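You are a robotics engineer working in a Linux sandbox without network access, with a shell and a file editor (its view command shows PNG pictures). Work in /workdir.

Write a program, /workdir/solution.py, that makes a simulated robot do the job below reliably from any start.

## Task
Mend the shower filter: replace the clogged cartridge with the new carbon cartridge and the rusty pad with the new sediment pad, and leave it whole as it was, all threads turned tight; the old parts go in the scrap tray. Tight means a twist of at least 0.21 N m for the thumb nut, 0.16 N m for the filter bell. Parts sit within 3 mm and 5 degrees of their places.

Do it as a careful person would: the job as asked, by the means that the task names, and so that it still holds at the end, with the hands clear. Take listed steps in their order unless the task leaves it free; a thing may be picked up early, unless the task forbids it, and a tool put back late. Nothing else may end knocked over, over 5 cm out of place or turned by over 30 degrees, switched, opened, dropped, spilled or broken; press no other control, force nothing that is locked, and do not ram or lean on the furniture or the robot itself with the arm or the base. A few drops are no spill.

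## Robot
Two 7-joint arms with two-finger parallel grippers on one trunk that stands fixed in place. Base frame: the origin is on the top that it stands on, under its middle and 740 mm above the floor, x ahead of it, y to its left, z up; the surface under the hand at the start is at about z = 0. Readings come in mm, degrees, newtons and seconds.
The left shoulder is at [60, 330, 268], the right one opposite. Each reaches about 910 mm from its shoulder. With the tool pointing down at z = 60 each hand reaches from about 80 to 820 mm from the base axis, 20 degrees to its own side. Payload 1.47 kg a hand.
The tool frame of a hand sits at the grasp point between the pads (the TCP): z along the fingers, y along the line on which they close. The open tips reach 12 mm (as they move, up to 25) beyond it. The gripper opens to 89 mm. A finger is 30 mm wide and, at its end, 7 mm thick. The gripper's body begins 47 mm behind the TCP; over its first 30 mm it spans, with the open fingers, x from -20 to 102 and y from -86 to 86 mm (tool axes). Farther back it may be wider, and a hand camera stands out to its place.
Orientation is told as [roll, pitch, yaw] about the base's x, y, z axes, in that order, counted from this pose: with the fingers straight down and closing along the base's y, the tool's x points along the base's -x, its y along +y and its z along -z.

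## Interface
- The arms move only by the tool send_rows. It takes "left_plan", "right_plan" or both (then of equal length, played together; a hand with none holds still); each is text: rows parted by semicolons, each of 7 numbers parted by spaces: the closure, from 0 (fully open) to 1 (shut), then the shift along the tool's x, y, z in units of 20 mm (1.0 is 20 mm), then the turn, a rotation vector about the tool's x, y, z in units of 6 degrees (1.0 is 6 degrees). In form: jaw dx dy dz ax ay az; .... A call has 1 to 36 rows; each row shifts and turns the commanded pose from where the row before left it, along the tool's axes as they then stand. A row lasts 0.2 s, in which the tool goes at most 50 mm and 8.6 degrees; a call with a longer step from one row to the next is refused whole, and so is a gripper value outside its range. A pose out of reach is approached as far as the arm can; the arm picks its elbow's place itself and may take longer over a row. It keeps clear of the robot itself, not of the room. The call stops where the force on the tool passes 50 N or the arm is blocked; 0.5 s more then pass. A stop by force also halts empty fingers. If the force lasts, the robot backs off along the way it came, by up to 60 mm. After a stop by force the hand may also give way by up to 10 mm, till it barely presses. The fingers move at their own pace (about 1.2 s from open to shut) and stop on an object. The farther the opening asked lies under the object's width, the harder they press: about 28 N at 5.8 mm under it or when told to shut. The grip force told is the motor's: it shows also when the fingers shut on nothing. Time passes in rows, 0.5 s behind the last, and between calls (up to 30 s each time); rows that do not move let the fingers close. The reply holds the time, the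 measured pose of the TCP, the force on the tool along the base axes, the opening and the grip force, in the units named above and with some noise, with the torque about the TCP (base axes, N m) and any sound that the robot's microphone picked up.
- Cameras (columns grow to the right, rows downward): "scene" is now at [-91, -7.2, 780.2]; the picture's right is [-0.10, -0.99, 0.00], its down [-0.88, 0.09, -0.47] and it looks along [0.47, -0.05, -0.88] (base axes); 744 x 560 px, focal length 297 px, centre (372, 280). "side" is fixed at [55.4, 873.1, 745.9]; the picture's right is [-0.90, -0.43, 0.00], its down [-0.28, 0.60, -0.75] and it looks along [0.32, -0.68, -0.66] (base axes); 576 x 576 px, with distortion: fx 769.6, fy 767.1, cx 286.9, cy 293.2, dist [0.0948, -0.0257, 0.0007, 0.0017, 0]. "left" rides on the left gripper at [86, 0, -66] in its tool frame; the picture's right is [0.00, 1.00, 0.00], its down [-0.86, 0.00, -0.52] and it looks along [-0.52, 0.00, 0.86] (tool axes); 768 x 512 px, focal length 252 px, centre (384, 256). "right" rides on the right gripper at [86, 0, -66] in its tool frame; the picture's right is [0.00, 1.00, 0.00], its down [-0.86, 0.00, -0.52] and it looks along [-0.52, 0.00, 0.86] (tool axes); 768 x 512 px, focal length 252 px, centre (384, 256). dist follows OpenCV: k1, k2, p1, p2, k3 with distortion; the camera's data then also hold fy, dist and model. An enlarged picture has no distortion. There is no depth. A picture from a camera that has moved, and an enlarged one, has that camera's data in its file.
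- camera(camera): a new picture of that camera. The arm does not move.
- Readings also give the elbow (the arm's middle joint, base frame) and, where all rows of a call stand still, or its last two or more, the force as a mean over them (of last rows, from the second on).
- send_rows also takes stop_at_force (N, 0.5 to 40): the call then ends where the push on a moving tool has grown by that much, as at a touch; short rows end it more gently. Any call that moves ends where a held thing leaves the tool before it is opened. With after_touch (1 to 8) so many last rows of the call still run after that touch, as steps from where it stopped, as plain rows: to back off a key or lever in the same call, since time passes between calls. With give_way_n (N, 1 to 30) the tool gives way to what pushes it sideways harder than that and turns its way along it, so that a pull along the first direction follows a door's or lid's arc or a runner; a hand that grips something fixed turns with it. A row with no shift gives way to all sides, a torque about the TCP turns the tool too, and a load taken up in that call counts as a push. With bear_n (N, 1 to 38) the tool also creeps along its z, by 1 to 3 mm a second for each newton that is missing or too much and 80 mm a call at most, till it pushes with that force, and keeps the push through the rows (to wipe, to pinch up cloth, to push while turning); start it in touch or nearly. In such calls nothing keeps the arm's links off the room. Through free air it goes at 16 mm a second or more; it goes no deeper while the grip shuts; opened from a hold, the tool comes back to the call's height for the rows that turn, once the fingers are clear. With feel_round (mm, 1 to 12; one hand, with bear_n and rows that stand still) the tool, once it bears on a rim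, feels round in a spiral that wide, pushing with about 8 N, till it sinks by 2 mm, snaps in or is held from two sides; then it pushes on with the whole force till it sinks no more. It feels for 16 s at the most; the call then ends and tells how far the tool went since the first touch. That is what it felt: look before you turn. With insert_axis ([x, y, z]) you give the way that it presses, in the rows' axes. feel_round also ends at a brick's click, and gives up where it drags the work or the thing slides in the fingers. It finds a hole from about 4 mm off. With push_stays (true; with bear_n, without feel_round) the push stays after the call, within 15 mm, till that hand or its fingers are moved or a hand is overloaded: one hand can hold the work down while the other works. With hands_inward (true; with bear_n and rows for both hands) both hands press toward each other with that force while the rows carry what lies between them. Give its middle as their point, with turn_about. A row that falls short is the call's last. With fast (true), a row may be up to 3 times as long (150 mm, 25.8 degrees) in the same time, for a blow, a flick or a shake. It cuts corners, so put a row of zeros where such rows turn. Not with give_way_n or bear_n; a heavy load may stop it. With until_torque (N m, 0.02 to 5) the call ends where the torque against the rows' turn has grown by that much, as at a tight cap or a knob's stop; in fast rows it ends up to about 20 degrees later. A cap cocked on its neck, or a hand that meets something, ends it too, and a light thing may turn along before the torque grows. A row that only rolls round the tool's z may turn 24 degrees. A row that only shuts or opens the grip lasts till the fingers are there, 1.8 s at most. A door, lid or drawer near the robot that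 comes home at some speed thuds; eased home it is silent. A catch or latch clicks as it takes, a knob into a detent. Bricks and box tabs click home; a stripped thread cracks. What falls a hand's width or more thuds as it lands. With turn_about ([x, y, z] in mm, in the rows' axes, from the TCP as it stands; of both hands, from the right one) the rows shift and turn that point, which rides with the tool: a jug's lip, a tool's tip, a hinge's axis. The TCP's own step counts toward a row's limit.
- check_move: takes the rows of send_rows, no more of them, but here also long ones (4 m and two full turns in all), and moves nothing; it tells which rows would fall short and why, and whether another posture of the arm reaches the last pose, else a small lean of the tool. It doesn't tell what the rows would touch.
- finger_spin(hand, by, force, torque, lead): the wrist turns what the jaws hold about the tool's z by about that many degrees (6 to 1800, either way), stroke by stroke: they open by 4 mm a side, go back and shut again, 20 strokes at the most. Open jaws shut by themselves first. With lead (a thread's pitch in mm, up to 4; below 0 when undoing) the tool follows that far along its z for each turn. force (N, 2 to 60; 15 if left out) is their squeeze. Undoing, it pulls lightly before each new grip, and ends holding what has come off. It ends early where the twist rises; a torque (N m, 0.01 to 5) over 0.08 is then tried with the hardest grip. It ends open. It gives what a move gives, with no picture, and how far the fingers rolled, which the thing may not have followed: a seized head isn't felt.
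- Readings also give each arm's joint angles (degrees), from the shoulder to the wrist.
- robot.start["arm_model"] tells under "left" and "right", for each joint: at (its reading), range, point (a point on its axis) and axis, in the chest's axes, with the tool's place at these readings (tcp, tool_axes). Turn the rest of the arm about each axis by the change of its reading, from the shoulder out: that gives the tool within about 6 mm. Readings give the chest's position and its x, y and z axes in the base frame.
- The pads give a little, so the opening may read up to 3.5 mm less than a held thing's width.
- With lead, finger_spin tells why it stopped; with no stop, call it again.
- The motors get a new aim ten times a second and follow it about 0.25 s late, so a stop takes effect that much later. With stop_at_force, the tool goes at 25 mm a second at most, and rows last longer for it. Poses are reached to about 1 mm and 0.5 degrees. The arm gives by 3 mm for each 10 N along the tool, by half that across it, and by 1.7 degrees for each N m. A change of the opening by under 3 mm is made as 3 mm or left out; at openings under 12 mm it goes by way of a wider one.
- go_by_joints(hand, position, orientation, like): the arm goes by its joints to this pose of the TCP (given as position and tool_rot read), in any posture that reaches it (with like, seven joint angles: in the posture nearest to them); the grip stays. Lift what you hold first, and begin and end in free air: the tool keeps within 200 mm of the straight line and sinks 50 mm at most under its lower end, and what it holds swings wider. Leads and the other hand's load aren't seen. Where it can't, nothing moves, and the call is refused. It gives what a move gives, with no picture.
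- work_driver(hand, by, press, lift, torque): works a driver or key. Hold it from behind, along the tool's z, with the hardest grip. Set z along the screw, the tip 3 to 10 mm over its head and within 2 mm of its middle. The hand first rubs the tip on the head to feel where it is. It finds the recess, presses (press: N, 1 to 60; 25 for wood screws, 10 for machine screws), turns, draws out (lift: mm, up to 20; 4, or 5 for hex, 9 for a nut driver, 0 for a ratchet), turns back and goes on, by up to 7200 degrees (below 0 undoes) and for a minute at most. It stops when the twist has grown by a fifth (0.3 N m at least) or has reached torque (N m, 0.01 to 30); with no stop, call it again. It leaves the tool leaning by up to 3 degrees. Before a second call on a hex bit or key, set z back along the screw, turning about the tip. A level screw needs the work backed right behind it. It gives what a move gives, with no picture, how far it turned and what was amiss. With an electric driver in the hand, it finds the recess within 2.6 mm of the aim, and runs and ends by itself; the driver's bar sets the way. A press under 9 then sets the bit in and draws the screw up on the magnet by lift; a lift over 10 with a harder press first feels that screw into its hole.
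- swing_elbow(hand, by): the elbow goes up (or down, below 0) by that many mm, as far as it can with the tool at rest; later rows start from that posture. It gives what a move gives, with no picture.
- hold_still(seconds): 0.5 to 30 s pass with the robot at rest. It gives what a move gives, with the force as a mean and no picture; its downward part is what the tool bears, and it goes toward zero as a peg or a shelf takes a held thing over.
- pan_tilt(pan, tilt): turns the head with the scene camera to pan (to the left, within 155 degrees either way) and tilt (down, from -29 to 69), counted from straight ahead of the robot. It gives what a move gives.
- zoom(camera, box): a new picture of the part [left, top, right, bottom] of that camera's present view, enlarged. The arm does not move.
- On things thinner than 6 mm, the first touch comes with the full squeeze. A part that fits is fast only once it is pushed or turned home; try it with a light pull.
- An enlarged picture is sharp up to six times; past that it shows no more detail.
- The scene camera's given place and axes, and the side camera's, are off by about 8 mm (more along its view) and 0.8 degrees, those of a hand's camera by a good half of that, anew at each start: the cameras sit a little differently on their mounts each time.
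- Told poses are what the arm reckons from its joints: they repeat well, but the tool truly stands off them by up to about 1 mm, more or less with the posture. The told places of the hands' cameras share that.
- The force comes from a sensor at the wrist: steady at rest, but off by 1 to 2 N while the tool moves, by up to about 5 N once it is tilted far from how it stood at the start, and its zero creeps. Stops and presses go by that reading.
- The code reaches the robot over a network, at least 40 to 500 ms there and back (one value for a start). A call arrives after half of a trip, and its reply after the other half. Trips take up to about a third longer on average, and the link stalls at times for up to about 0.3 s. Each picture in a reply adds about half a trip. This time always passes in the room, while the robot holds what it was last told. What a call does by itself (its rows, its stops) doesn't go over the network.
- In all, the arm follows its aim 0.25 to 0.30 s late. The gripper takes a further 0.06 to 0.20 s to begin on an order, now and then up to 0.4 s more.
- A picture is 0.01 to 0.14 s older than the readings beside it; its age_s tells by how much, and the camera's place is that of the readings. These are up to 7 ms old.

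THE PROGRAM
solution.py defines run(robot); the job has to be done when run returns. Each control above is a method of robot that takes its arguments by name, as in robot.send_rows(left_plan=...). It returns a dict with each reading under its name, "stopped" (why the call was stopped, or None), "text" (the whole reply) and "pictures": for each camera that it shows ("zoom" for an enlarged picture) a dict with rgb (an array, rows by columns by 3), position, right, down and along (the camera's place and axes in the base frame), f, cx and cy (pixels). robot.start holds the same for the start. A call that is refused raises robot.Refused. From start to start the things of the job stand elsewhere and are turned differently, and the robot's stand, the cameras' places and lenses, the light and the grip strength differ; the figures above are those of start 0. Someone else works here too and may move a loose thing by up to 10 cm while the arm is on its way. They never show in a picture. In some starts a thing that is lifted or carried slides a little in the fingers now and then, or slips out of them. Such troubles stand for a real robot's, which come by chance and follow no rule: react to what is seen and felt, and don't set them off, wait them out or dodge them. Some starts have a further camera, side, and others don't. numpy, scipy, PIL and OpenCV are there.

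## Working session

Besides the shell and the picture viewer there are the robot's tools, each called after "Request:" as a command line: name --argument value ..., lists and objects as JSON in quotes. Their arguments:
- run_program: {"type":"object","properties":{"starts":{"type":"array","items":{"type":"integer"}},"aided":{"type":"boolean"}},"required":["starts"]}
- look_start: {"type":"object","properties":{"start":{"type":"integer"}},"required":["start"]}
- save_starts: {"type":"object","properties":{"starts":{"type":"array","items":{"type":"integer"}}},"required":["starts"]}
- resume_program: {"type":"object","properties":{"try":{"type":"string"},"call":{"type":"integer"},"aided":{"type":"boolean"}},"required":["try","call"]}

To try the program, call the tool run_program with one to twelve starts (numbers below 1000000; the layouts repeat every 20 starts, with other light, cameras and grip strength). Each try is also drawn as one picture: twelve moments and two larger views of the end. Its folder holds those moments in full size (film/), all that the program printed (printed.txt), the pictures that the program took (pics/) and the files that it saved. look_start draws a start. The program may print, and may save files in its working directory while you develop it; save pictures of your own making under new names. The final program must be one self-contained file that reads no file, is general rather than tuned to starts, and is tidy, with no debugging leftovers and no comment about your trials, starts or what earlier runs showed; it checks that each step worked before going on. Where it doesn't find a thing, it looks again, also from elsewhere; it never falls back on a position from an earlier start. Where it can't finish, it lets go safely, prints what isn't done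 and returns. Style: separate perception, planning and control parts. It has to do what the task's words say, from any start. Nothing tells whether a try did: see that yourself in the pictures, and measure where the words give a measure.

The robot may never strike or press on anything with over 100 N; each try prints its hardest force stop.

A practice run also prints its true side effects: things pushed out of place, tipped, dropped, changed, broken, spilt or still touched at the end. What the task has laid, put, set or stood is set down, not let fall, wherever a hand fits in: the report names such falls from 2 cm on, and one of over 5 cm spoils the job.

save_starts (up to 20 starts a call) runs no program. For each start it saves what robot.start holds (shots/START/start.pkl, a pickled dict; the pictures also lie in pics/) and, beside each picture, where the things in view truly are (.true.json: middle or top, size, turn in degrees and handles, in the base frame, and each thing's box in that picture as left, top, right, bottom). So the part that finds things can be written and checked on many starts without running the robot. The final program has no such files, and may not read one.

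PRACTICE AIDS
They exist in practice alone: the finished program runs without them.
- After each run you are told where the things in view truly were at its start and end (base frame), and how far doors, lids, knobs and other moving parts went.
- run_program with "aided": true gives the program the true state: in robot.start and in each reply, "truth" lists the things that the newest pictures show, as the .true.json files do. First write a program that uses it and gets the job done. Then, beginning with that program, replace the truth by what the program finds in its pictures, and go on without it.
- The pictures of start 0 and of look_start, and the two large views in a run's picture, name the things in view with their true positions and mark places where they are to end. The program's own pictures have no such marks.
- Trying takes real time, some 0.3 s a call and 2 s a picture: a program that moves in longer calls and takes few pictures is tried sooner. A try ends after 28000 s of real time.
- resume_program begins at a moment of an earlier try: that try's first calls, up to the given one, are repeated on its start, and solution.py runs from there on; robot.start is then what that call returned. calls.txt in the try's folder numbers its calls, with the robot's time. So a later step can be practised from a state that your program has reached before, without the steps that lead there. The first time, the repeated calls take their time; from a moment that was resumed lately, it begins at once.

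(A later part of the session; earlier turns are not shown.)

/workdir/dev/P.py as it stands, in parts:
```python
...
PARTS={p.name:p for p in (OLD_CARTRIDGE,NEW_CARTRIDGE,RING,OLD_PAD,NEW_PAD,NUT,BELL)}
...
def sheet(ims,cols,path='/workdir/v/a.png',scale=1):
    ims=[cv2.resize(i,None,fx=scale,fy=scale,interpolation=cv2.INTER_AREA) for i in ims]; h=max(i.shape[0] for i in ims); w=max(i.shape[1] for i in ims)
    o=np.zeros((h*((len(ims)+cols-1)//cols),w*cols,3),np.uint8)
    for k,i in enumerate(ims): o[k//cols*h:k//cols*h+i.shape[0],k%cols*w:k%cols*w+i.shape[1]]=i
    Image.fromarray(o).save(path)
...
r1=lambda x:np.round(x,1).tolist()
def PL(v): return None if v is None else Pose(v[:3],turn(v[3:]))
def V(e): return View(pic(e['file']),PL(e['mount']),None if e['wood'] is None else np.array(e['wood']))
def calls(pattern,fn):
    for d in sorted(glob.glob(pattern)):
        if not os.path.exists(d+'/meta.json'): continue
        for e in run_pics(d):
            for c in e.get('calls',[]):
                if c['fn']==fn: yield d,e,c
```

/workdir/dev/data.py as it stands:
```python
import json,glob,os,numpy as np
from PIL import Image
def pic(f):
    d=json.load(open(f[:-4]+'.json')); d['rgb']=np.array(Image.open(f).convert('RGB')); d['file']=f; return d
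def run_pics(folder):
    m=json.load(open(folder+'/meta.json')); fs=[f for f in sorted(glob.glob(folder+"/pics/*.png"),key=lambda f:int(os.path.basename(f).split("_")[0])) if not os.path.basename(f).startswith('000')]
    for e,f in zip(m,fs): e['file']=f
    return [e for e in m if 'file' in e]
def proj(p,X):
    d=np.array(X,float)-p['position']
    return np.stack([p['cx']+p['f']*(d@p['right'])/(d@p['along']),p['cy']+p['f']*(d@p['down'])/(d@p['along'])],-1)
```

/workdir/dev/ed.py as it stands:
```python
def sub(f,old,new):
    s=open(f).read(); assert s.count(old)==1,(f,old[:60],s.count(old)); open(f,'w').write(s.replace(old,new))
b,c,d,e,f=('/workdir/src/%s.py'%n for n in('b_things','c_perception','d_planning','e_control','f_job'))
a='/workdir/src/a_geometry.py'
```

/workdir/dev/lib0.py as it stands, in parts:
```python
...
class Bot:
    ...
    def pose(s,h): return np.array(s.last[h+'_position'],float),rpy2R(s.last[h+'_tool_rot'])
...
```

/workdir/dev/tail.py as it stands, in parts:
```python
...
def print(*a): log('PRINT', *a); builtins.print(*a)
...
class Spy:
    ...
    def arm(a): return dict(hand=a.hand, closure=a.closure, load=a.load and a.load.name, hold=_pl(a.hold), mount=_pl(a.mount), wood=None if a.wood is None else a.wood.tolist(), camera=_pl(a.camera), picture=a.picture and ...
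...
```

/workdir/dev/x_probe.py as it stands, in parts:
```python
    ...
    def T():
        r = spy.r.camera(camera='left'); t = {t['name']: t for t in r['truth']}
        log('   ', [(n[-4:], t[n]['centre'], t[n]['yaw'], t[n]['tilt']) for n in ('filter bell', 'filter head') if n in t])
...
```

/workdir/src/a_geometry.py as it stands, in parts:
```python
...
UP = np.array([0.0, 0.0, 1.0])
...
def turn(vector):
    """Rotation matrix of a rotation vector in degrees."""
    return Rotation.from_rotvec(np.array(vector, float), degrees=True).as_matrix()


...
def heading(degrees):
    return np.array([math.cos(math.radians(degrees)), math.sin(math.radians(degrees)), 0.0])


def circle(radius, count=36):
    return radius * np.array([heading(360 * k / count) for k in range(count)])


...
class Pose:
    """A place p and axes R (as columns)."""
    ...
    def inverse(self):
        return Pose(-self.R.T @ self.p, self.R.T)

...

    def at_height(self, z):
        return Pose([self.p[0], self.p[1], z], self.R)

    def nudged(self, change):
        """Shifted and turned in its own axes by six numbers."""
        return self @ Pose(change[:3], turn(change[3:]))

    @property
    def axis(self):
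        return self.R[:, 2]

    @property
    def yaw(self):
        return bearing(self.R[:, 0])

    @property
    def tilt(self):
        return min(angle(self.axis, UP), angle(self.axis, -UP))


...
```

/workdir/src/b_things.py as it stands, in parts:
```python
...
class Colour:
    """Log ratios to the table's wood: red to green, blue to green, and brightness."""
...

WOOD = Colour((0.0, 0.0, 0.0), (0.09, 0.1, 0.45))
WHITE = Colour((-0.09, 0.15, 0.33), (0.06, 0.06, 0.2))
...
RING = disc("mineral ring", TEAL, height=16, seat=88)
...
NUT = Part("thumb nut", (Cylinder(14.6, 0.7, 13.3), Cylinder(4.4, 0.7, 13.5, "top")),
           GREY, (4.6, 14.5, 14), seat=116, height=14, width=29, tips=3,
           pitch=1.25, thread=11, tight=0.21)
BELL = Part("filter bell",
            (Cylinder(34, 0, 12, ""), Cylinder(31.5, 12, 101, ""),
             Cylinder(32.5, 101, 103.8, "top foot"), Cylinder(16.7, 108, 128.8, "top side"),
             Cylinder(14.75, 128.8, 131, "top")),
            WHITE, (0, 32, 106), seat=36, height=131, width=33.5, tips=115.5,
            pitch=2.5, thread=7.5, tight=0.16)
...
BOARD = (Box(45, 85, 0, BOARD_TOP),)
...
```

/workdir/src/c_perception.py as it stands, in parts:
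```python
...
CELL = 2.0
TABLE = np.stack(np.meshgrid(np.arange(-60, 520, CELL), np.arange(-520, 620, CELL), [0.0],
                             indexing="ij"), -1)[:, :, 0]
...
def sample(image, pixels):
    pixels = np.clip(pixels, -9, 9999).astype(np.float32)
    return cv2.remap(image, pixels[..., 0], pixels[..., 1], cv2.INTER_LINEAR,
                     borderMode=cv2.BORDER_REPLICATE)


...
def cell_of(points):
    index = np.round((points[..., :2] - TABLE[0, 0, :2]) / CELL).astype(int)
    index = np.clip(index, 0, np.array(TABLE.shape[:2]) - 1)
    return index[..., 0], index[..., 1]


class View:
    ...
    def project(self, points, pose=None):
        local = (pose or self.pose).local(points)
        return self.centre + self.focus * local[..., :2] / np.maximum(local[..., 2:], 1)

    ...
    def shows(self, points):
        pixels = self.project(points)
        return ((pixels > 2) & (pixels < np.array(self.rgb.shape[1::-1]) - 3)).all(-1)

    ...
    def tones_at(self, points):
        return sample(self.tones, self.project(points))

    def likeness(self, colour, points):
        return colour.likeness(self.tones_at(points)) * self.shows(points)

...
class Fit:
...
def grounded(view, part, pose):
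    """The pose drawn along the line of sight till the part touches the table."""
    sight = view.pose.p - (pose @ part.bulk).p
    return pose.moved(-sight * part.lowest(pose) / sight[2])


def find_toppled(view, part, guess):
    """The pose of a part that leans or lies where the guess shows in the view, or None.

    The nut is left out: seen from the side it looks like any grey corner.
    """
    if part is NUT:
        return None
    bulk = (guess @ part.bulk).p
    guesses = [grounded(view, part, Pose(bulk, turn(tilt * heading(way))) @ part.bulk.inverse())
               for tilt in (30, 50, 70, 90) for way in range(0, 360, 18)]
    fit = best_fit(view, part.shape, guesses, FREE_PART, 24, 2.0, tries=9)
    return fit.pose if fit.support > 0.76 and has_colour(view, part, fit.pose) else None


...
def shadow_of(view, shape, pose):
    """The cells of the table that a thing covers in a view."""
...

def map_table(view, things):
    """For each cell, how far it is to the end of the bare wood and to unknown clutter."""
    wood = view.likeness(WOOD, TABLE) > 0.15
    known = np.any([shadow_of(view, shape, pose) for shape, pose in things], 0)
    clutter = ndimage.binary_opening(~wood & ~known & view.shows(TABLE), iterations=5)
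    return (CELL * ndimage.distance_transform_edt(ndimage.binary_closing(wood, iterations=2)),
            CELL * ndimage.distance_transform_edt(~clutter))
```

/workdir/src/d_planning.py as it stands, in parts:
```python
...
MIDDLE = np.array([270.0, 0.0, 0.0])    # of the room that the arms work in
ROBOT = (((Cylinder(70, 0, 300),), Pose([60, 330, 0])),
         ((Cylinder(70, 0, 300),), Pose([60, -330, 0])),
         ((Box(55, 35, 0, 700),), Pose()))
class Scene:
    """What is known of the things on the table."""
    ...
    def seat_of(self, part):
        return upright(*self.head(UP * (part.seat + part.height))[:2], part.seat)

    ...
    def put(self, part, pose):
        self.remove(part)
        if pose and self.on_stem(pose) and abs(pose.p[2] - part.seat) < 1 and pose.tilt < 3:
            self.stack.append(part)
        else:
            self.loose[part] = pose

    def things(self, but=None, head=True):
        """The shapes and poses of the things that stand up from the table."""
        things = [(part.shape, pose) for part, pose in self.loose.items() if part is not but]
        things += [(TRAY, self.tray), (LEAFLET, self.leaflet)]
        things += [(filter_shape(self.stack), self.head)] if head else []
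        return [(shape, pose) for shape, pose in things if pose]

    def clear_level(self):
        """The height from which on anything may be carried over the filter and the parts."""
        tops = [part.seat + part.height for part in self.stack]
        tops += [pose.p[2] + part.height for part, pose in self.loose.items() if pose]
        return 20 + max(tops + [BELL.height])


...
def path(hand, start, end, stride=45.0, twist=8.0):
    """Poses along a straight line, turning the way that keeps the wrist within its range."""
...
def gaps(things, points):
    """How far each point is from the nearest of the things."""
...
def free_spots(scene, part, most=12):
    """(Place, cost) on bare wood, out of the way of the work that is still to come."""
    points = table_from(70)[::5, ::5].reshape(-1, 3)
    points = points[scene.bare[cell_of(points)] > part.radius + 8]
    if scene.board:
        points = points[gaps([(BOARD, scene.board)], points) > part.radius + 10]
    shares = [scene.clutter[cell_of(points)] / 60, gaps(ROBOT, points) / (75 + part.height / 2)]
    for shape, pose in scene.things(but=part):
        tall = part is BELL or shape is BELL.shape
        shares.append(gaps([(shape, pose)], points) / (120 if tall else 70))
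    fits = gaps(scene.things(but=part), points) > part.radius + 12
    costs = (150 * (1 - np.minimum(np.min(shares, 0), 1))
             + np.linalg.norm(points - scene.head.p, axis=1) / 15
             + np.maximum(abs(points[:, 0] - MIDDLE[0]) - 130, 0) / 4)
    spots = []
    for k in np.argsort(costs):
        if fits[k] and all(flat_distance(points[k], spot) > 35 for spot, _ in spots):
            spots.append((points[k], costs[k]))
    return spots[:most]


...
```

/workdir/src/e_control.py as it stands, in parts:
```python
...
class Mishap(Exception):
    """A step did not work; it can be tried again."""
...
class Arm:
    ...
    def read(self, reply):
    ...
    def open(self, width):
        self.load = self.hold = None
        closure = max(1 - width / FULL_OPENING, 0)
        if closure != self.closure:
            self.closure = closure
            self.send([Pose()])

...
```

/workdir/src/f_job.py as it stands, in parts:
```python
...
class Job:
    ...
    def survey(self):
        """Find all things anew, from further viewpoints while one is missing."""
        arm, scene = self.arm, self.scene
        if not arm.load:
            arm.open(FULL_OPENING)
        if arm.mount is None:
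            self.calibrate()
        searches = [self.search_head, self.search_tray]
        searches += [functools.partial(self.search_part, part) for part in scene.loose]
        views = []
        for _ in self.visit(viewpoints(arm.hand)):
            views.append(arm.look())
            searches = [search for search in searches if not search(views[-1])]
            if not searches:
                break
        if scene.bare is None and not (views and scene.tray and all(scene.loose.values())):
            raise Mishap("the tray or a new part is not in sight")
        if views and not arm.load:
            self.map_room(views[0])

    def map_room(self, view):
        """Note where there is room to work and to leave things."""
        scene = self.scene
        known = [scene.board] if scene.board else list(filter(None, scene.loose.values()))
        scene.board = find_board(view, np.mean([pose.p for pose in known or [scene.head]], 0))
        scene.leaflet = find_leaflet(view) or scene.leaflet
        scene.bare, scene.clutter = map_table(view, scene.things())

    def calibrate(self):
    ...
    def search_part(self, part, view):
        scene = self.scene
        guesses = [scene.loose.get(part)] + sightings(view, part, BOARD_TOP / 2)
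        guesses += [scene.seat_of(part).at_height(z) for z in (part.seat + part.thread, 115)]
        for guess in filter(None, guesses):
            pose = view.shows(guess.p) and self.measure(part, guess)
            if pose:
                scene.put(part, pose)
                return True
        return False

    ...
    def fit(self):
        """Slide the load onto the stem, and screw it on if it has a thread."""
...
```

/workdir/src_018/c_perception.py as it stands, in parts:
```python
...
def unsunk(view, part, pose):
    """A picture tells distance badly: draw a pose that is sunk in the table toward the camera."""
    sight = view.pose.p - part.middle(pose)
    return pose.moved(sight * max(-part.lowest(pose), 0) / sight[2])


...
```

View /workdir/v/a.png

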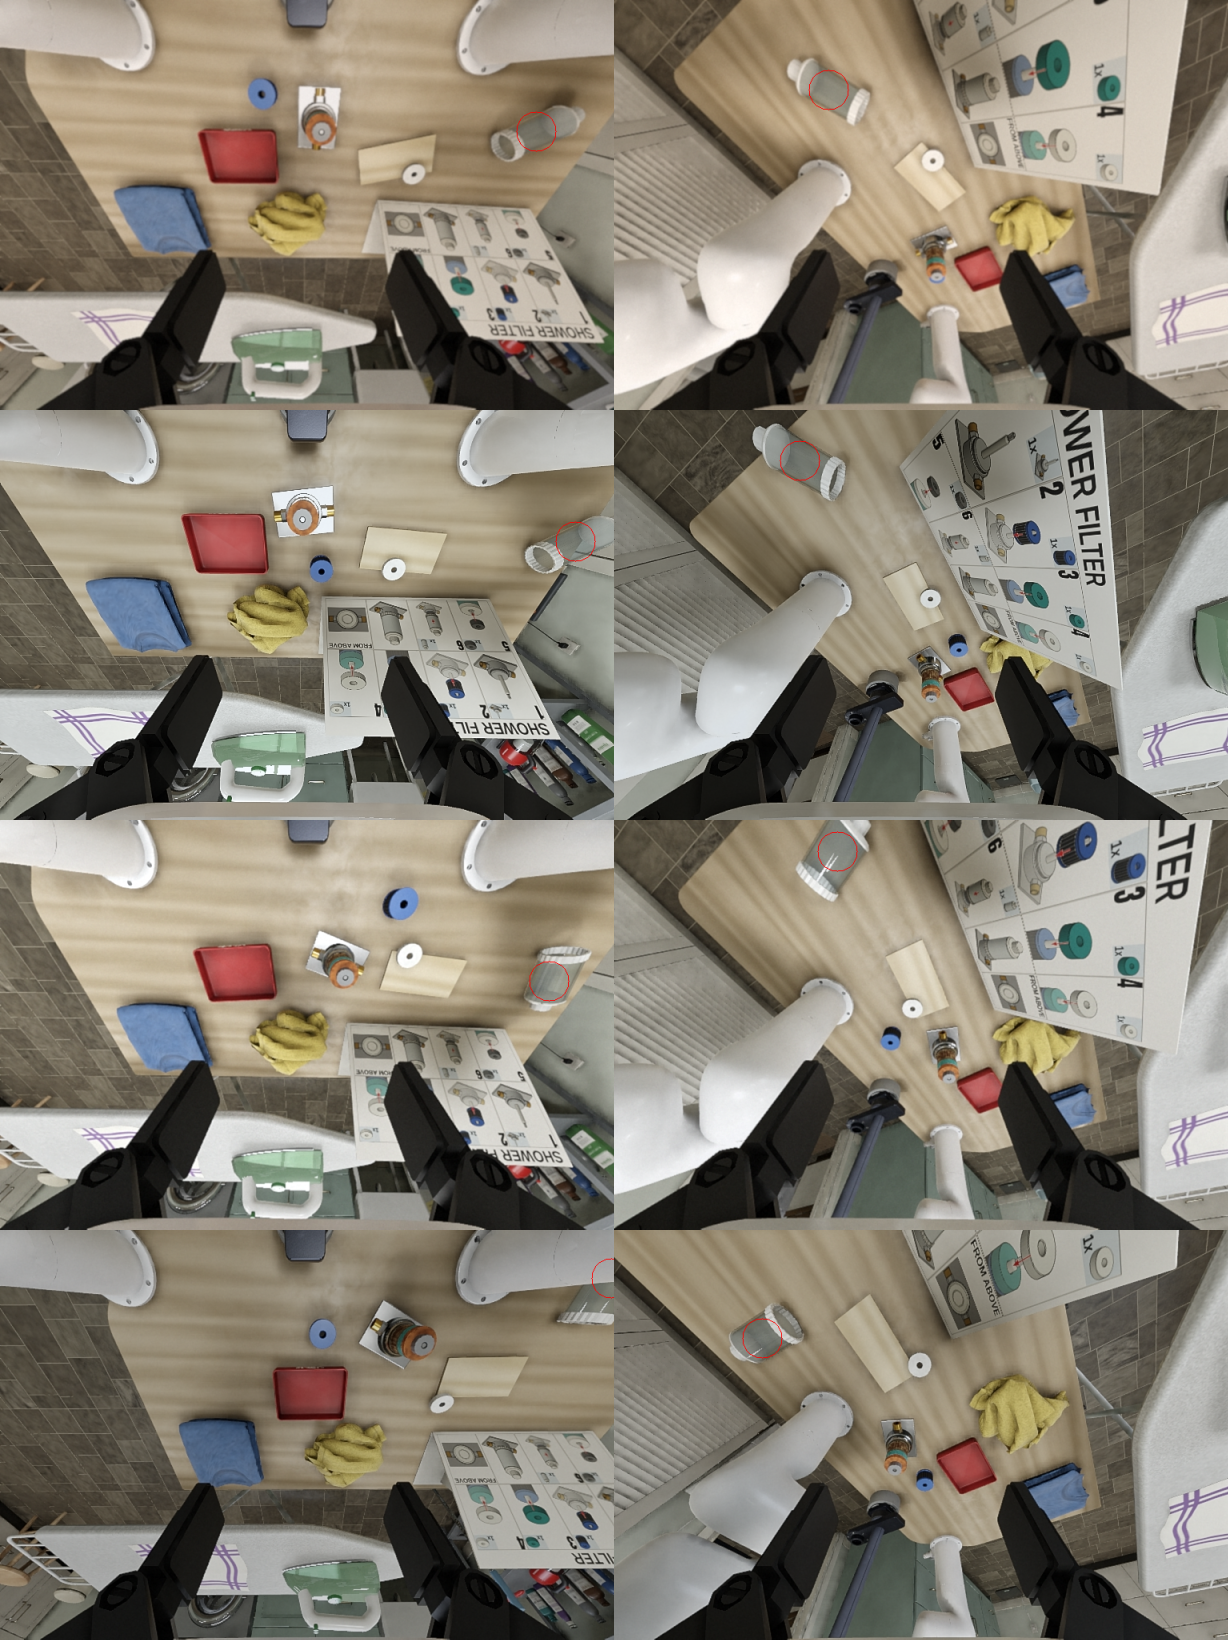

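```bash
cd /workdir && cat > /tmp/e.py <<'E'
exec(open('/workdir/dev/ed.py').read())
sub(c,'''def map_table(view, things):
    """For each cell, how far it is to the end of the bare wood and to unknown clutter."""
    wood = view.likeness(WOOD, TABLE) > 0.15
    known = np.any([shadow_of(view, shape, pose) for shape, pose in things], 0)
    clutter = ndimage.binary_opening(~wood & ~known & view.shows(TABLE), iterations=5)
    return (CELL * ndimage.distance_transform_edt(ndimage.binary_closing(wood, iterations=2)),
            CELL * ndimage.distance_transform_edt(~clutter))
''','''def cover(view, things):
    """The cells that show bare wood, and those that show neither it nor one of the things."""
    wood = view.likeness(WOOD, TABLE) > 0.15
    known = np.any([shadow_of(view, shape, pose) for shape, pose in things], 0)
    return (ndimage.binary_closing(wood, iterations=2),
            ndimage.binary_opening(~wood & ~known & view.shows(TABLE), iterations=5))


def map_table(view, things):
    """For each cell, how far it is to the end of the bare wood and to unknown clutter."""
    wood, clutter = cover(view, things)
    return [CELL * ndimage.distance_transform_edt(cells) for cells in (wood, ~clutter)]


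def newcomers(view, part, things, clutter, most=3):
    """Places where something of about the part's size has come to lie on the wood."""
    wood, unknown = cover(view, things)
    labels, count = ndimage.label(unknown & (clutter > 6))
    found = []
    for patch in (labels == label for label in range(1, count + 1)):
        if 0.3 < patch.sum() * CELL ** 2 / (2 * part.radius * max(part.height, part.radius)) < 3:
            around = wood[ndimage.binary_dilation(patch, iterations=8) & ~patch].mean()
            ground = TABLE[patch].mean(0)
            middle = ground + (view.pose.p - ground) * part.radius / view.pose.p[2]
            found.append(Fit(Pose(middle - UP * part.height / 2), around))
    return [fit.pose for fit in sorted(found, key=lambda fit: -fit.support)[:most]]
''')
sub(c,'''    sight = view.pose.p - (pose @ part.bulk).p
''','''    sight = view.pose.p - part.middle(pose)
''')
sub(c,'''    bulk = (guess @ part.bulk).p
    guesses = [grounded(view, part, Pose(bulk, turn(tilt * heading(way))) @ part.bulk.inverse())
               for tilt in (30, 50, 70, 90) for way in range(0, 360, 18)]
''','''    middle, foot = part.middle(guess), Pose(-UP * part.height / 2)
    guesses = [grounded(view, part, Pose(middle, turn(tilt * heading(way))) @ foot)
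               for tilt in (30, 50, 70, 90) for way in range(0, 360, 18)]
''')
sub(b,'''
    @property
    def bulk(self):
        """The middle of what shows of it."""
        return Pose(UP * np.mean([(s.foot + s.top) / 2 for s in self.shape if s.seen]))
''','')
E
python /tmp/e.py
cat > dev/t_new.py <<'E'
exec(open('/workdir/dev/P.py').read())
import base64
def scene_of(f):
    d=json.load(open(f)); sc=Scene()
    sc.stack=[PARTS[n] for n in d['stack']]; sc.loose={PARTS[n]:PL(v) for n,v in d['loose'].items()}
    for k in ('head','tray','board','leaflet'): setattr(sc,k,PL(d[k]))
    sc.bare,sc.clutter=np.hsplit(cv2.imdecode(np.frombuffer(base64.b64decode(d['maps']),np.uint8),0).astype(float),2); return sc
if __name__=='__main__':
  for s,st,st2,ns in ((100,95,233,(188,204,216,227)),(102,95,247,(206,219,230,241)),(105,97,212,(166,181,193,206)),(111,93,213,(170,183,194,207))):
    sc=scene_of(f'runs/020_start{s}/state_{st2}.json'); old=scene_of(f'runs/020_start{s}/state_{st}.json')
    for e in run_pics(f'runs/020_start{s}'):
        if e['n'] in ns:
            v=V(e); T=e['truth'].get('filter bell'); t0=time.time()
            G=newcomers(v,BELL,sc.things(but=BELL),old.clutter)
            print(s,e['n'],T and T['centre'],[r1(BELL.middle(g)[:2]) for g in G],f'{time.time()-t0:.1f}s',[ (lambda p:p and r1(BELL.middle(p)))(find_toppled(v,BELL,g)) for g in G[:1]])
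E
python dev/t_new.py
```

```text
100 188 [220.0, 475.0, 33.0] [[158.4, 470.9]] 0.0s [None]
100 204 [220.0, 475.0, 33.0] [[55.5, 537.5]] 0.0s [None]
100 216 [220.0, 475.0, 33.0] [[0.7, 20.1], [354.7, 436.8]] 0.0s [None]
100 227 [220.0, 475.0, 33.0] [[-0.6, -33.7]] 0.0s [None]
102 206 [218.0, 545.0, 33.0] [] 0.1s []
102 219 [218.0, 545.0, 33.0] [[71.7, 531.1]] 0.1s [None]
102 230 [218.0, 545.0, 33.0] [[1.7, 22.1], [348.8, 482.2]] 0.0s [None]
102 241 [218.0, 545.0, 33.0] [[0.7, -37.5], [351.0, -258.7]] 0.0s [None]
105 166 [286.0, 527.0, 33.0] [] 0.0s []
105 181 [286.0, 527.0, 33.0] [[64.6, 528.0]] 0.0s [None]
105 193 [286.0, 527.0, 33.0] [[-0.3, 19.0], [373.8, 444.5]] 0.0s [None]
105 206 [286.0, 527.0, 33.0] [[-0.3, -36.8]] 0.0s [[25.9, -11.0, 56.6]]
111 170 [88.0, 520.0, 33.0] [] 0.0s []
111 183 [88.0, 520.0, 33.0] [[65.8, 547.1], [23.5, 403.4]] 0.1s [None]
111 194 [88.0, 520.0, 33.0] [[1.1, 17.4], [350.2, 434.5], [21.1, 458.4]] 0.0s [None]
111 207 [88.0, 520.0, 33.0] [[1.2, -34.1], [-6.7, -251.0], [31.3, 302.4]] 0.0s [None]
```

```bash
cd /workdir && cat > /tmp/t.py <<'E'
__name__='x'
exec(open('/workdir/dev/t_new.py').read())
ims=[]
for s,st,st2,ns in ((100,95,233,(188,227)),(105,97,212,(166,206)),(111,93,213,(170,207))):
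    sc=scene_of(f'runs/020_start{s}/state_{st2}.json'); old=scene_of(f'runs/020_start{s}/state_{st}.json')
    for e in run_pics(f'runs/020_start{s}'):
        if e['n'] in ns:
            v=V(e); im=sample(v.rgb,v.project(TABLE)).astype(np.uint8); w,u=cover(v,sc.things(but=BELL))
            m=np.zeros_like(im); m[...,0]=255*u; m[...,1]=120*w; m[...,2]=255*(old.clutter<=6)
            ims+= [im,m]
sheet(ims,4,scale=0.62)
E
python /tmp/t.py
```

```text
(no output)
```

View /workdir/v/a.png

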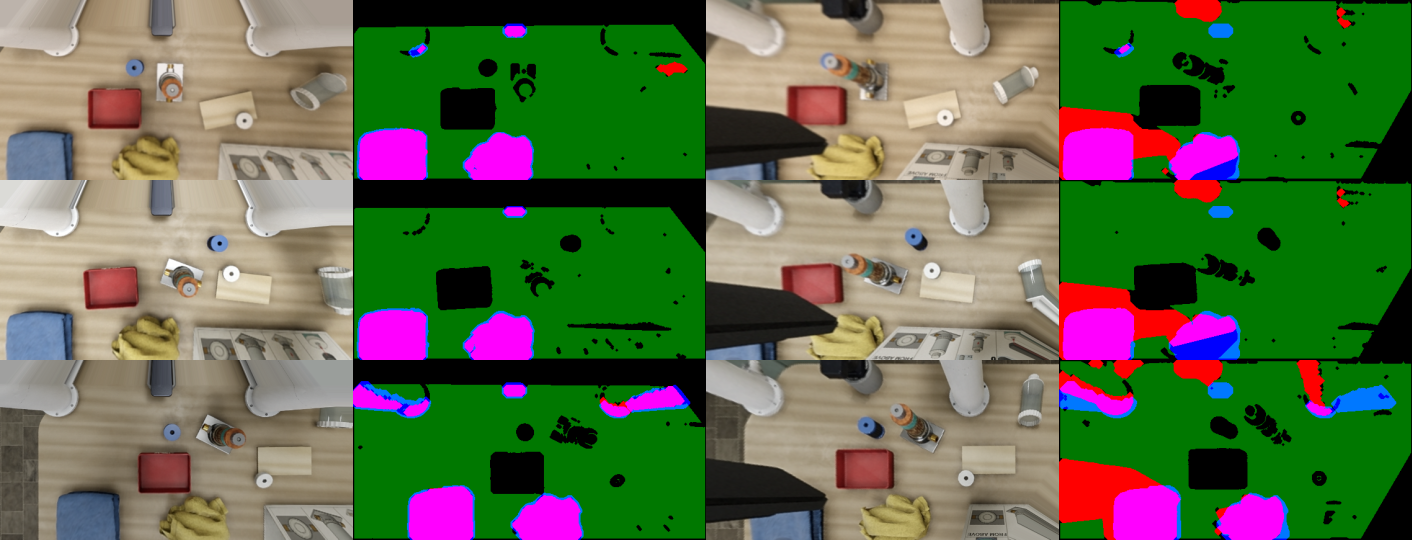

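```bash
cd /workdir && cat > /tmp/t.py <<'E'
exec(open('/workdir/dev/P.py').read())
ims=[]
for d in sorted(glob.glob('runs/01[3478]_start1*')):
    if not os.path.exists(d+'/meta.json'): continue
    E=[e for e in run_pics(d) if e['tag'].endswith('begin/survey/look')]
    if not E: continue
    v=V(E[0]); im=sample(v.rgb,v.project(TABLE)).astype(np.uint8)*v.shows(TABLE)[...,None].astype(np.uint8)
    cv2.putText(im,d[-3:],(5,30),0,1,(255,0,0),2)
    ims.append(im)
print(len(ims)); sheet(ims[:30],5,scale=0.52)
E
python /tmp/t.py
```

```text
34
```

View /workdir/v/a.png

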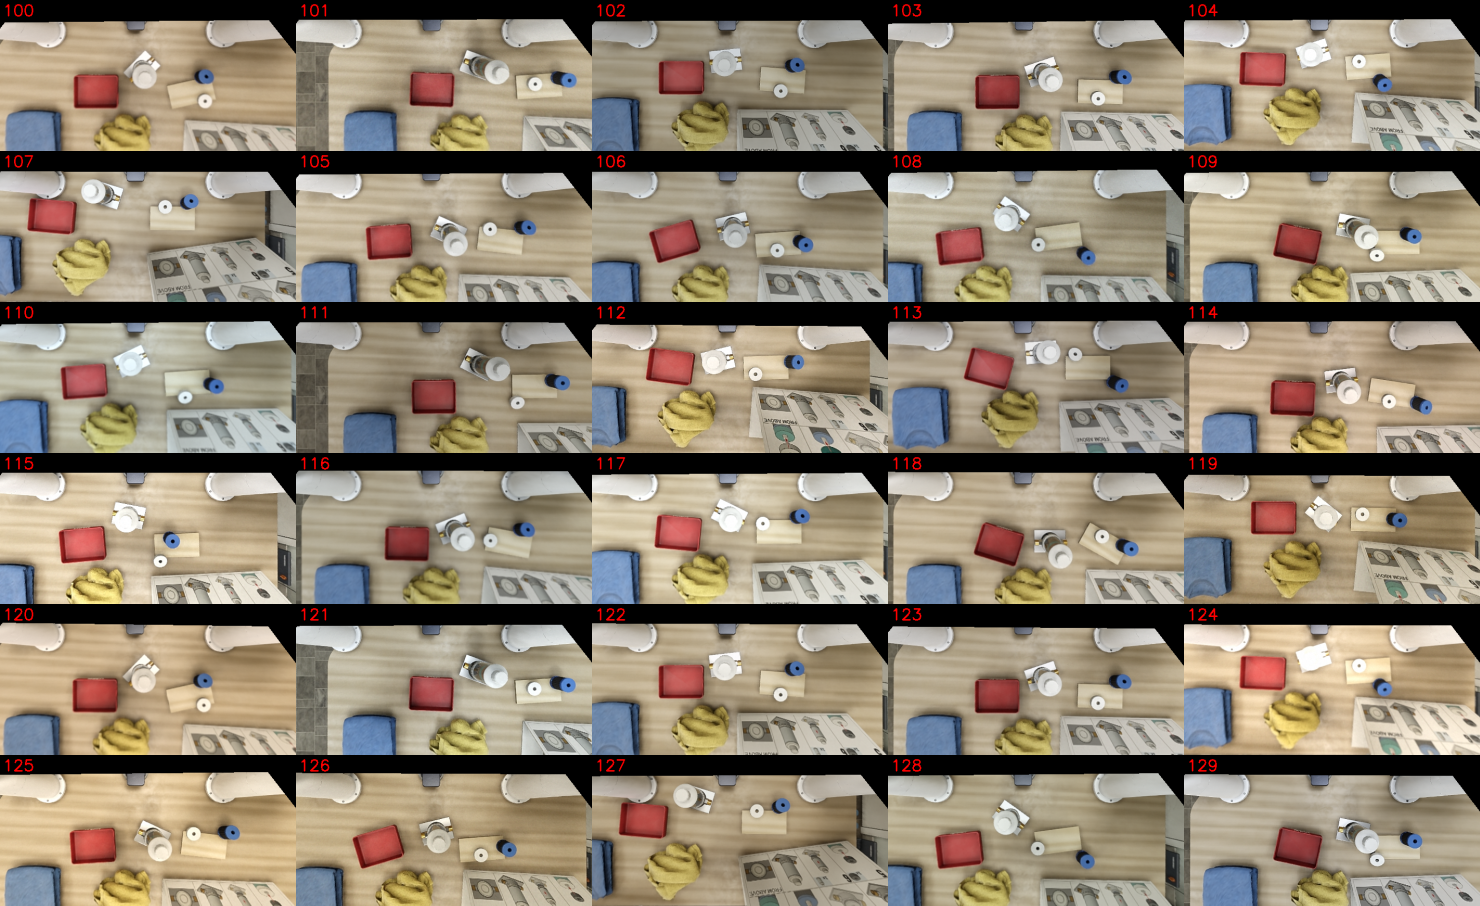

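```bash
cd /workdir && cat > /tmp/t.py <<'E'
exec(open('/workdir/dev/P.py').read())
ims=[]
L=[]
for d in sorted(glob.glob('runs/01[3478]_start1*')):
    if not os.path.exists(d+'/meta.json'): continue
    E=[e for e in run_pics(d) if e['tag'].endswith('begin/survey/look')]
    if E and d[-3:] in ('100','101','102','107','108','110','111','112','113','115','121','124','127'): L.append((d,E[0]))
for s,ns in ((100,(188,227)),(105,(166,206)),(111,(170,207)),(102,(241,))):
    L+=[(f'{s}',e) for e in run_pics(f'runs/020_start{s}') if e['n'] in ns]
W=Colour((0,0,0),(0.05,0.05,0.35))
for d,e in L:
    v=V(e); t=cv2.GaussianBlur(v.tones_at(TABLE),(0,0),1.5)
    w=(W.likeness(t)>0.15)&v.shows(TABLE)
    im=sample(v.rgb,v.project(TABLE)).astype(np.uint8)*v.shows(TABLE)[...,None].astype(np.uint8)
    im[~w]=im[~w]//2+np.uint8([127,0,127])
    cv2.putText(im,d[-3:],(5,30),0,1,(255,255,0),2)
    ims.append(im)
print(len(ims)); sheet(ims[:30],4,scale=0.6)
E
python /tmp/t.py
```

```text
20
```

View /workdir/v/a.png

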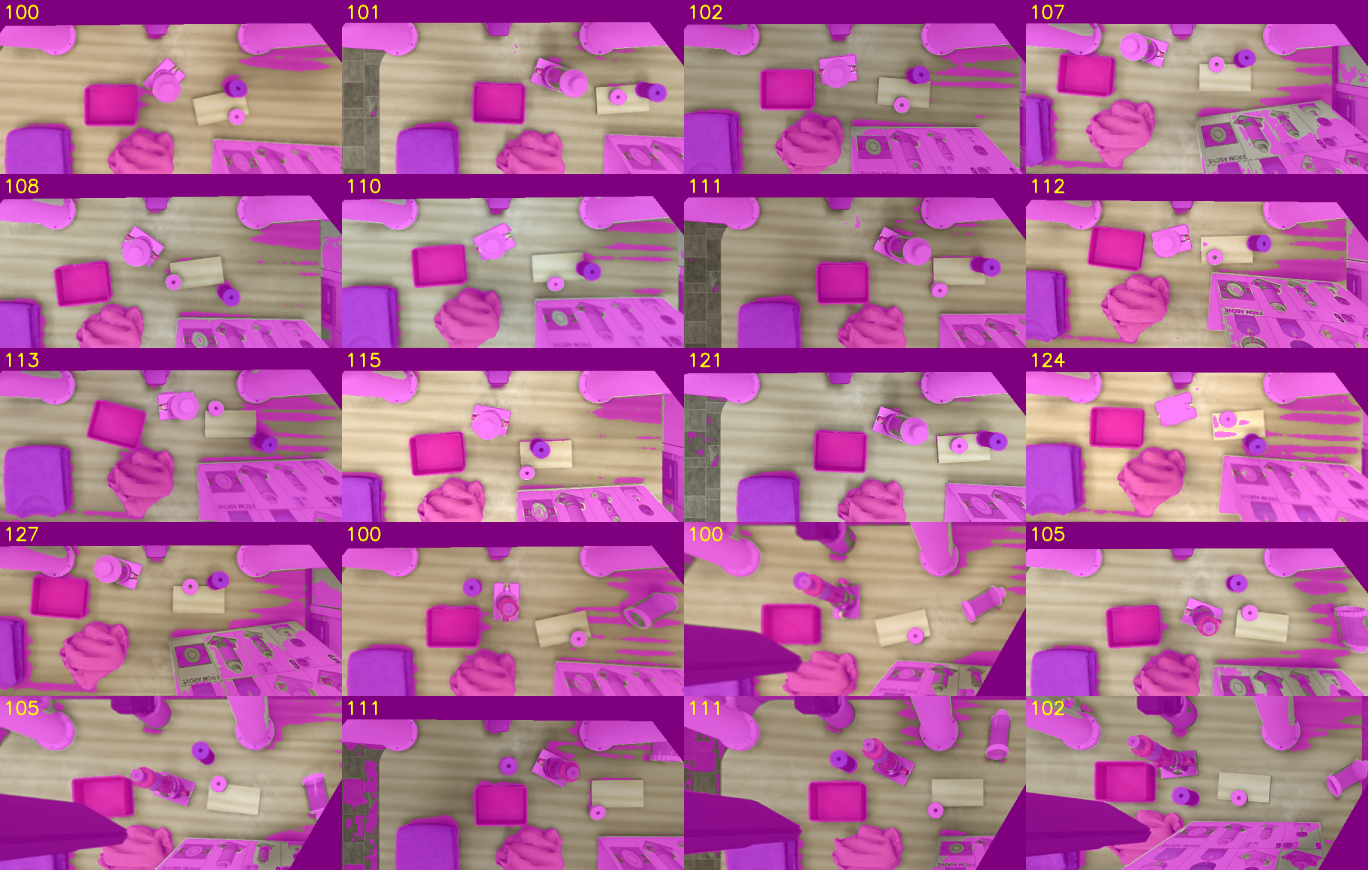

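```bash
cd /workdir && sed -i 's/W=Colour((0,0,0),(0.05,0.05,0.35))/W=Colour((0.02,-0.07,-0.1),(0.07,0.085,0.5))/; s/t=cv2.GaussianBlur(v.tones_at(TABLE),(0,0),1.5)/t=v.tones_at(TABLE)/' /tmp/t.py && python /tmp/t.py
```

```text
20
```

View /workdir/v/a.png

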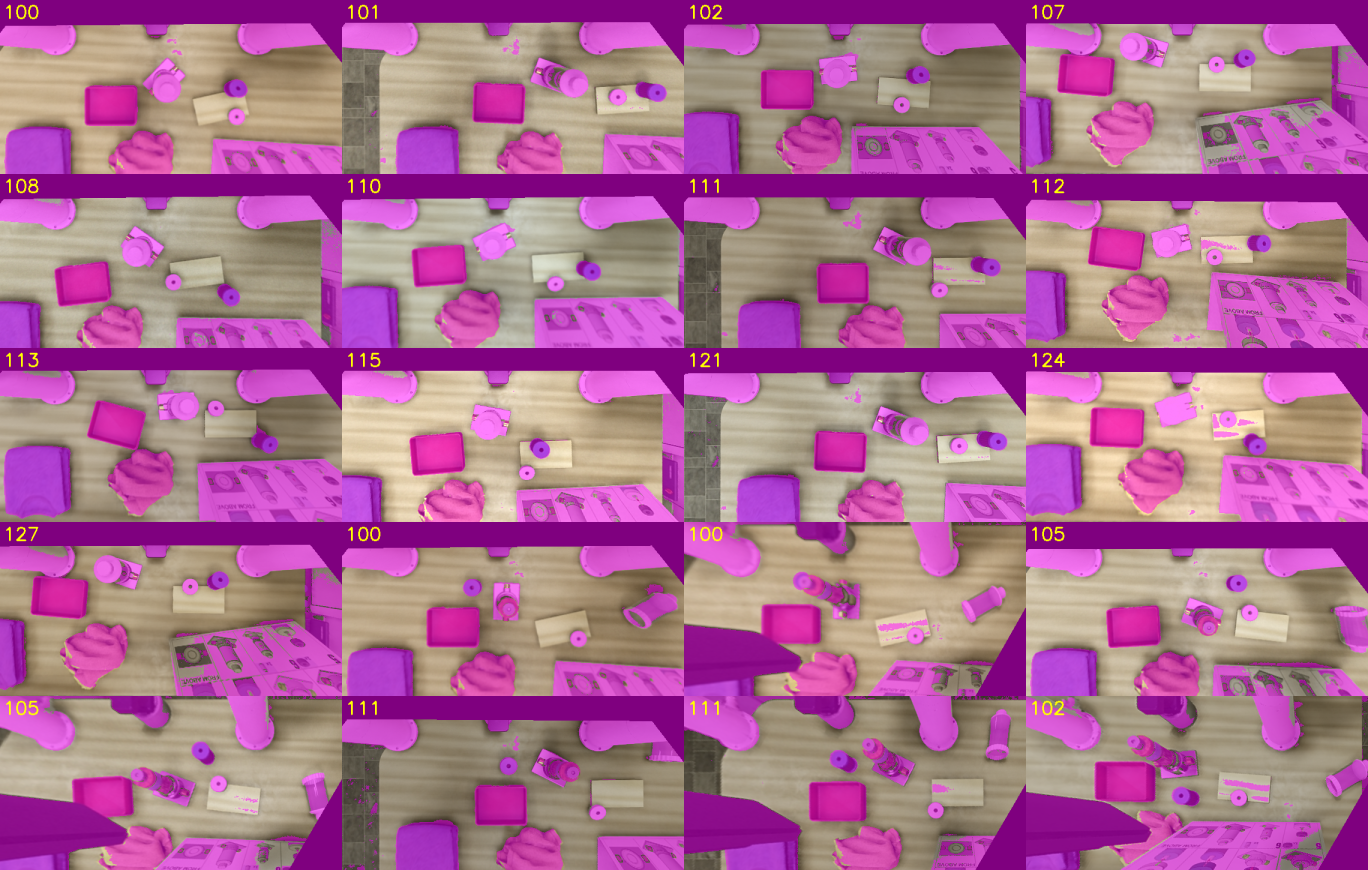

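```bash
cd /workdir && cat > /tmp/e.py <<'E'
exec(open('/workdir/dev/ed.py').read())
sub(b,'WOOD = Colour((0.0, 0.0, 0.0), (0.09, 0.1, 0.45))','WOOD = Colour((0.02, -0.065, -0.1), (0.07, 0.085, 0.5))')
sub(c,'''    wood = view.likeness(WOOD, TABLE) > 0.15
    known = np.any([shadow_of(view, shape, pose) for shape, pose in things], 0)
    return (ndimage.binary_closing(wood, iterations=2),
            ndimage.binary_opening(~wood & ~known & view.shows(TABLE), iterations=5))
''','''    other = ndimage.binary_opening(view.likeness(WOOD, TABLE) < 0.15, iterations=4)
    known = np.any([shadow_of(view, shape, pose) for shape, pose in things], 0)
    return ~other, ndimage.binary_opening(other & ~known & view.shows(TABLE), iterations=5)
''')
sub(c,'''        if 0.3 < patch.sum() * CELL ** 2 / (2 * part.radius * max(part.height, part.radius)) < 3:
''','''        if 0.3 < patch.sum() * CELL ** 2 / (2 * part.radius * max(part.height, part.radius)) < 3:
''')
E
python /tmp/e.py; python dev/t_new.py
```

```text
100 188 [220.0, 475.0, 33.0] [[216.8, 487.2], [68.2, 371.7], [67.8, -363.6]] 0.0s [[217.7, 471.5, 37.6]]
100 204 [220.0, 475.0, 33.0] [[55.4, 538.2], [214.7, 487.5], [0.3, 21.4]] 0.0s [None]
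100 216 [220.0, 475.0, 33.0] [[211.7, 496.3], [38.1, -344.9], [3.2, 10.2]] 0.0s [[220.9, 498.2, 28.2]]
100 227 [220.0, 475.0, 33.0] [[221.2, 470.8], [50.8, 321.6], [2.2, -23.8]] 0.0s [[220.1, 478.3, 29.4]]
102 206 [218.0, 545.0, 33.0] [[222.9, 540.5], [69.5, -367.9], [68.0, 370.8]] 0.0s [[212.7, 532.0, 37.7]]
102 219 [218.0, 545.0, 33.0] [[71.3, 531.6], [220.1, 546.1], [2.7, 21.1]] 0.0s [None]
102 230 [218.0, 545.0, 33.0] [[40.8, -344.7], [218.0, 535.6], [3.8, 11.7]] 0.0s [None]
102 241 [218.0, 545.0, 33.0] [[60.0, -340.9], [49.9, 322.4], [221.9, 543.1]] 0.0s [None]
105 166 [286.0, 527.0, 33.0] [[280.9, 529.6], [72.3, -357.6], [72.1, 361.8]] 0.0s [[287.5, 536.8, 29.1]]
105 181 [286.0, 527.0, 33.0] [[64.5, 528.6], [278.6, 530.1], [9.1, 31.6]] 0.0s [None]
105 193 [286.0, 527.0, 33.0] [[42.8, -343.0], [5.6, 7.9]] 0.0s [None]
105 206 [286.0, 527.0, 33.0] [[51.0, 322.3], [5.9, -19.5], [270.0, 523.3]] 0.0s [None]
111 170 [88.0, 520.0, 33.0] [[129.3, 512.7], [45.2, -320.9], [54.0, 320.7]] 0.0s [None]
111 183 [88.0, 520.0, 33.0] [[92.4, 531.9], [2.6, 22.8]] 0.0s [None]
111 194 [88.0, 520.0, 33.0] [[3.4, 9.5], [21.2, -355.1], [350.4, 435.2]] 0.1s [None]
111 207 [88.0, 520.0, 33.0] [[4.6, -17.1], [35.8, 322.3], [20.2, -325.5]] 0.0s [None]
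```

```bash
cd /workdir && cat > /tmp/e.py <<'E'
exec(open('/workdir/dev/ed.py').read())
sub(f,'''        if views and not arm.load:
            self.map_room(views[0])
''','''        if not searches and not arm.load:
            self.map_room(views[0])
''')
sub(f,'''        if scene.bare is None and not (views and scene.tray and all(scene.loose.values())):
            raise Mishap("the tray or a new part is not in sight")
''','''        if searches and scene.bare is None:
            raise Mishap("the tray or a new part is not in sight")
''')
sub(f,'''        scene.bare, scene.clutter = map_table(view, scene.things())
''','''        scene.bare, scene.clutter = map_table(view, scene.in_view())
''')
sub(f,'''        guesses += [scene.seat_of(part).at_height(z) for z in (part.seat + part.thread, 115)]
''','''        guesses += [scene.seat_of(part).at_height(z) for z in (part.seat + part.thread, 115)]
        if scene.clutter is not None:
            guesses += newcomers(view, part, scene.in_view(but=part), scene.clutter)
''')
sub(d,'''    def clear_level(self):
''','''    def in_view(self, but=None):
        """All that is known to hide the table."""
        return self.things(but) + list(ROBOT) + ([(BOARD, self.board)] if self.board else [])

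    def clear_level(self):
''')
sub(d,'''    shares = [scene.clutter[cell_of(points)] / 60, gaps(ROBOT, points) / (75 + part.height / 2)]
''','''    shares = [scene.clutter[cell_of(points)] / (50 + part.height / 2),
              gaps(ROBOT, points) / (75 + part.height / 2)]
''')
sub(d,'''             + np.maximum(abs(points[:, 0] - MIDDLE[0]) - 130, 0) / 4)
''','''             + np.maximum(abs(points - MIDDLE) - (130, 380, 0), 0).sum(1) / 3)
''')
E
python /tmp/e.py
cat > /tmp/t.py <<'E'
__name__='x'
exec(open('/workdir/dev/t_new.py').read())
ims=[]
for d in sorted(glob.glob('runs/01[3478]_start1*'))[:20]:
    E=[e for e in run_pics(d) if e['tag'].endswith('begin/survey/look')]
    st=sorted(glob.glob(d+'/state_*.json'),key=lambda f:int(f.split('_')[-1][:-5]))
    if not E or not st: continue
    sc=scene_of(st[0]); v=V(E[0]); sc.bare,sc.clutter=map_table(v,sc.in_view())
    im=sample(v.rgb,v.project(TABLE)).astype(np.uint8)*v.shows(TABLE)[...,None].astype(np.uint8)
    m=sc.clutter==0; im[m]=im[m]//2+np.uint8([127,0,127]); m=(sc.bare==0)&~m; im[m]=im[m]//2+np.uint8([0,0,100])
    cv2.putText(im,d[-3:],(5,30),0,1,(255,255,0),2)
    for part,col in ((BELL,(255,0,0)),(NUT,(0,255,0)),(RING,(0,255,255))):
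        S=free_spots(sc,part); p=S[0][0]; sc.put(part,Pose(p)); i,j=cell_of(p); cv2.circle(im,(int(j),int(i)),int(part.radius/2),col,2)
    ims.append(im)
print(len(ims)); sheet(ims[:30],4,scale=0.6)
E
python /tmp/t.py
```

```text
20
```

View /workdir/v/a.png

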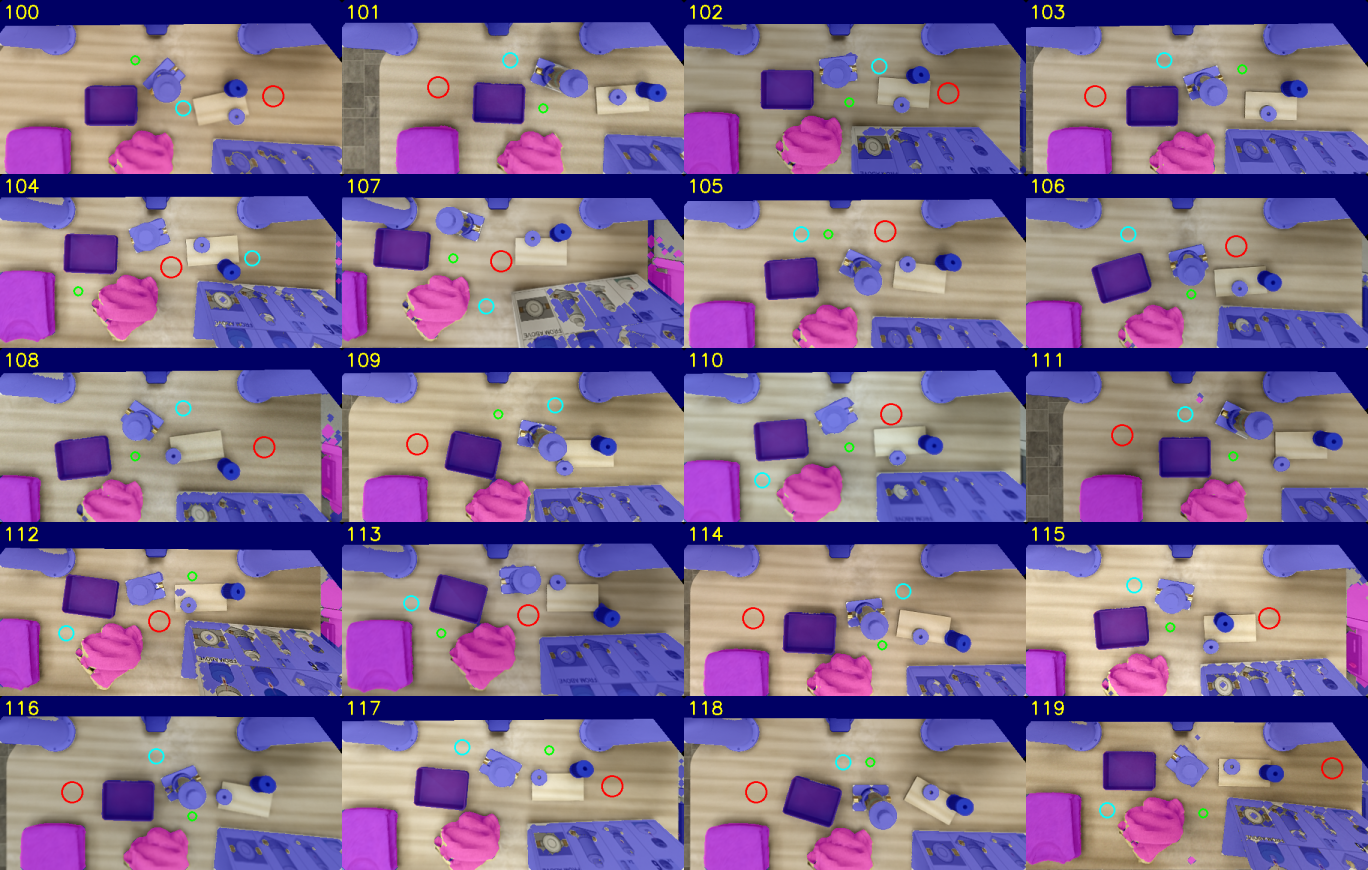

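```bash
cd /workdir && for d in runs/013_start10{0,2,5,9} runs/014_start11{1,4} runs/020_start1*; do echo -n "$d: "; grep "grip t=" $d/log.txt | grep -o "w=[0-9.]*/[0-9]*" | awk '!s[int(substr($0,3,4))]++' | head -8 | tr '\n' ' '; echo; done; grep -A6 "fetch/grip t=" runs/020_start100/log.txt | grep -o "^[0-9]* [a-z_/]* \|w=[0-9.]*/[0-9]*" | paste - - | head -14
```

```text
runs/013_start100: 
runs/013_start102: 
runs/013_start105: 
runs/013_start109: 
runs/014_start111: 
runs/014_start114: 
runs/020_start100: w=48.0/16 w=33.9/27 
runs/020_start102: w=49.0/28 w=33.7/26 
runs/020_start105: w=50.0/27 w=33.2/27 
runs/020_start109: w=49.7/27 w=33.5/27 
runs/020_start111: w=48.0/17 w=34.0/28 
runs/020_start114: w=49.6/27 
71 fetch/grip 	w=48.0/16
72 fetch/rise/move 	w=48.0/17
74 topple/carry/travel/move 	w=48.0/16
75 topple/carry/travel/settle 	w=48.0/16
76 topple/carry/travel/settle 	w=48.0/16
77 topple/carry/travel/settle 	w=48.0/16
78 zoom 	grep: runs/013_start105/log.txt: No such file or directory
grep: runs/013_start109/log.txt: No such file or directory
```

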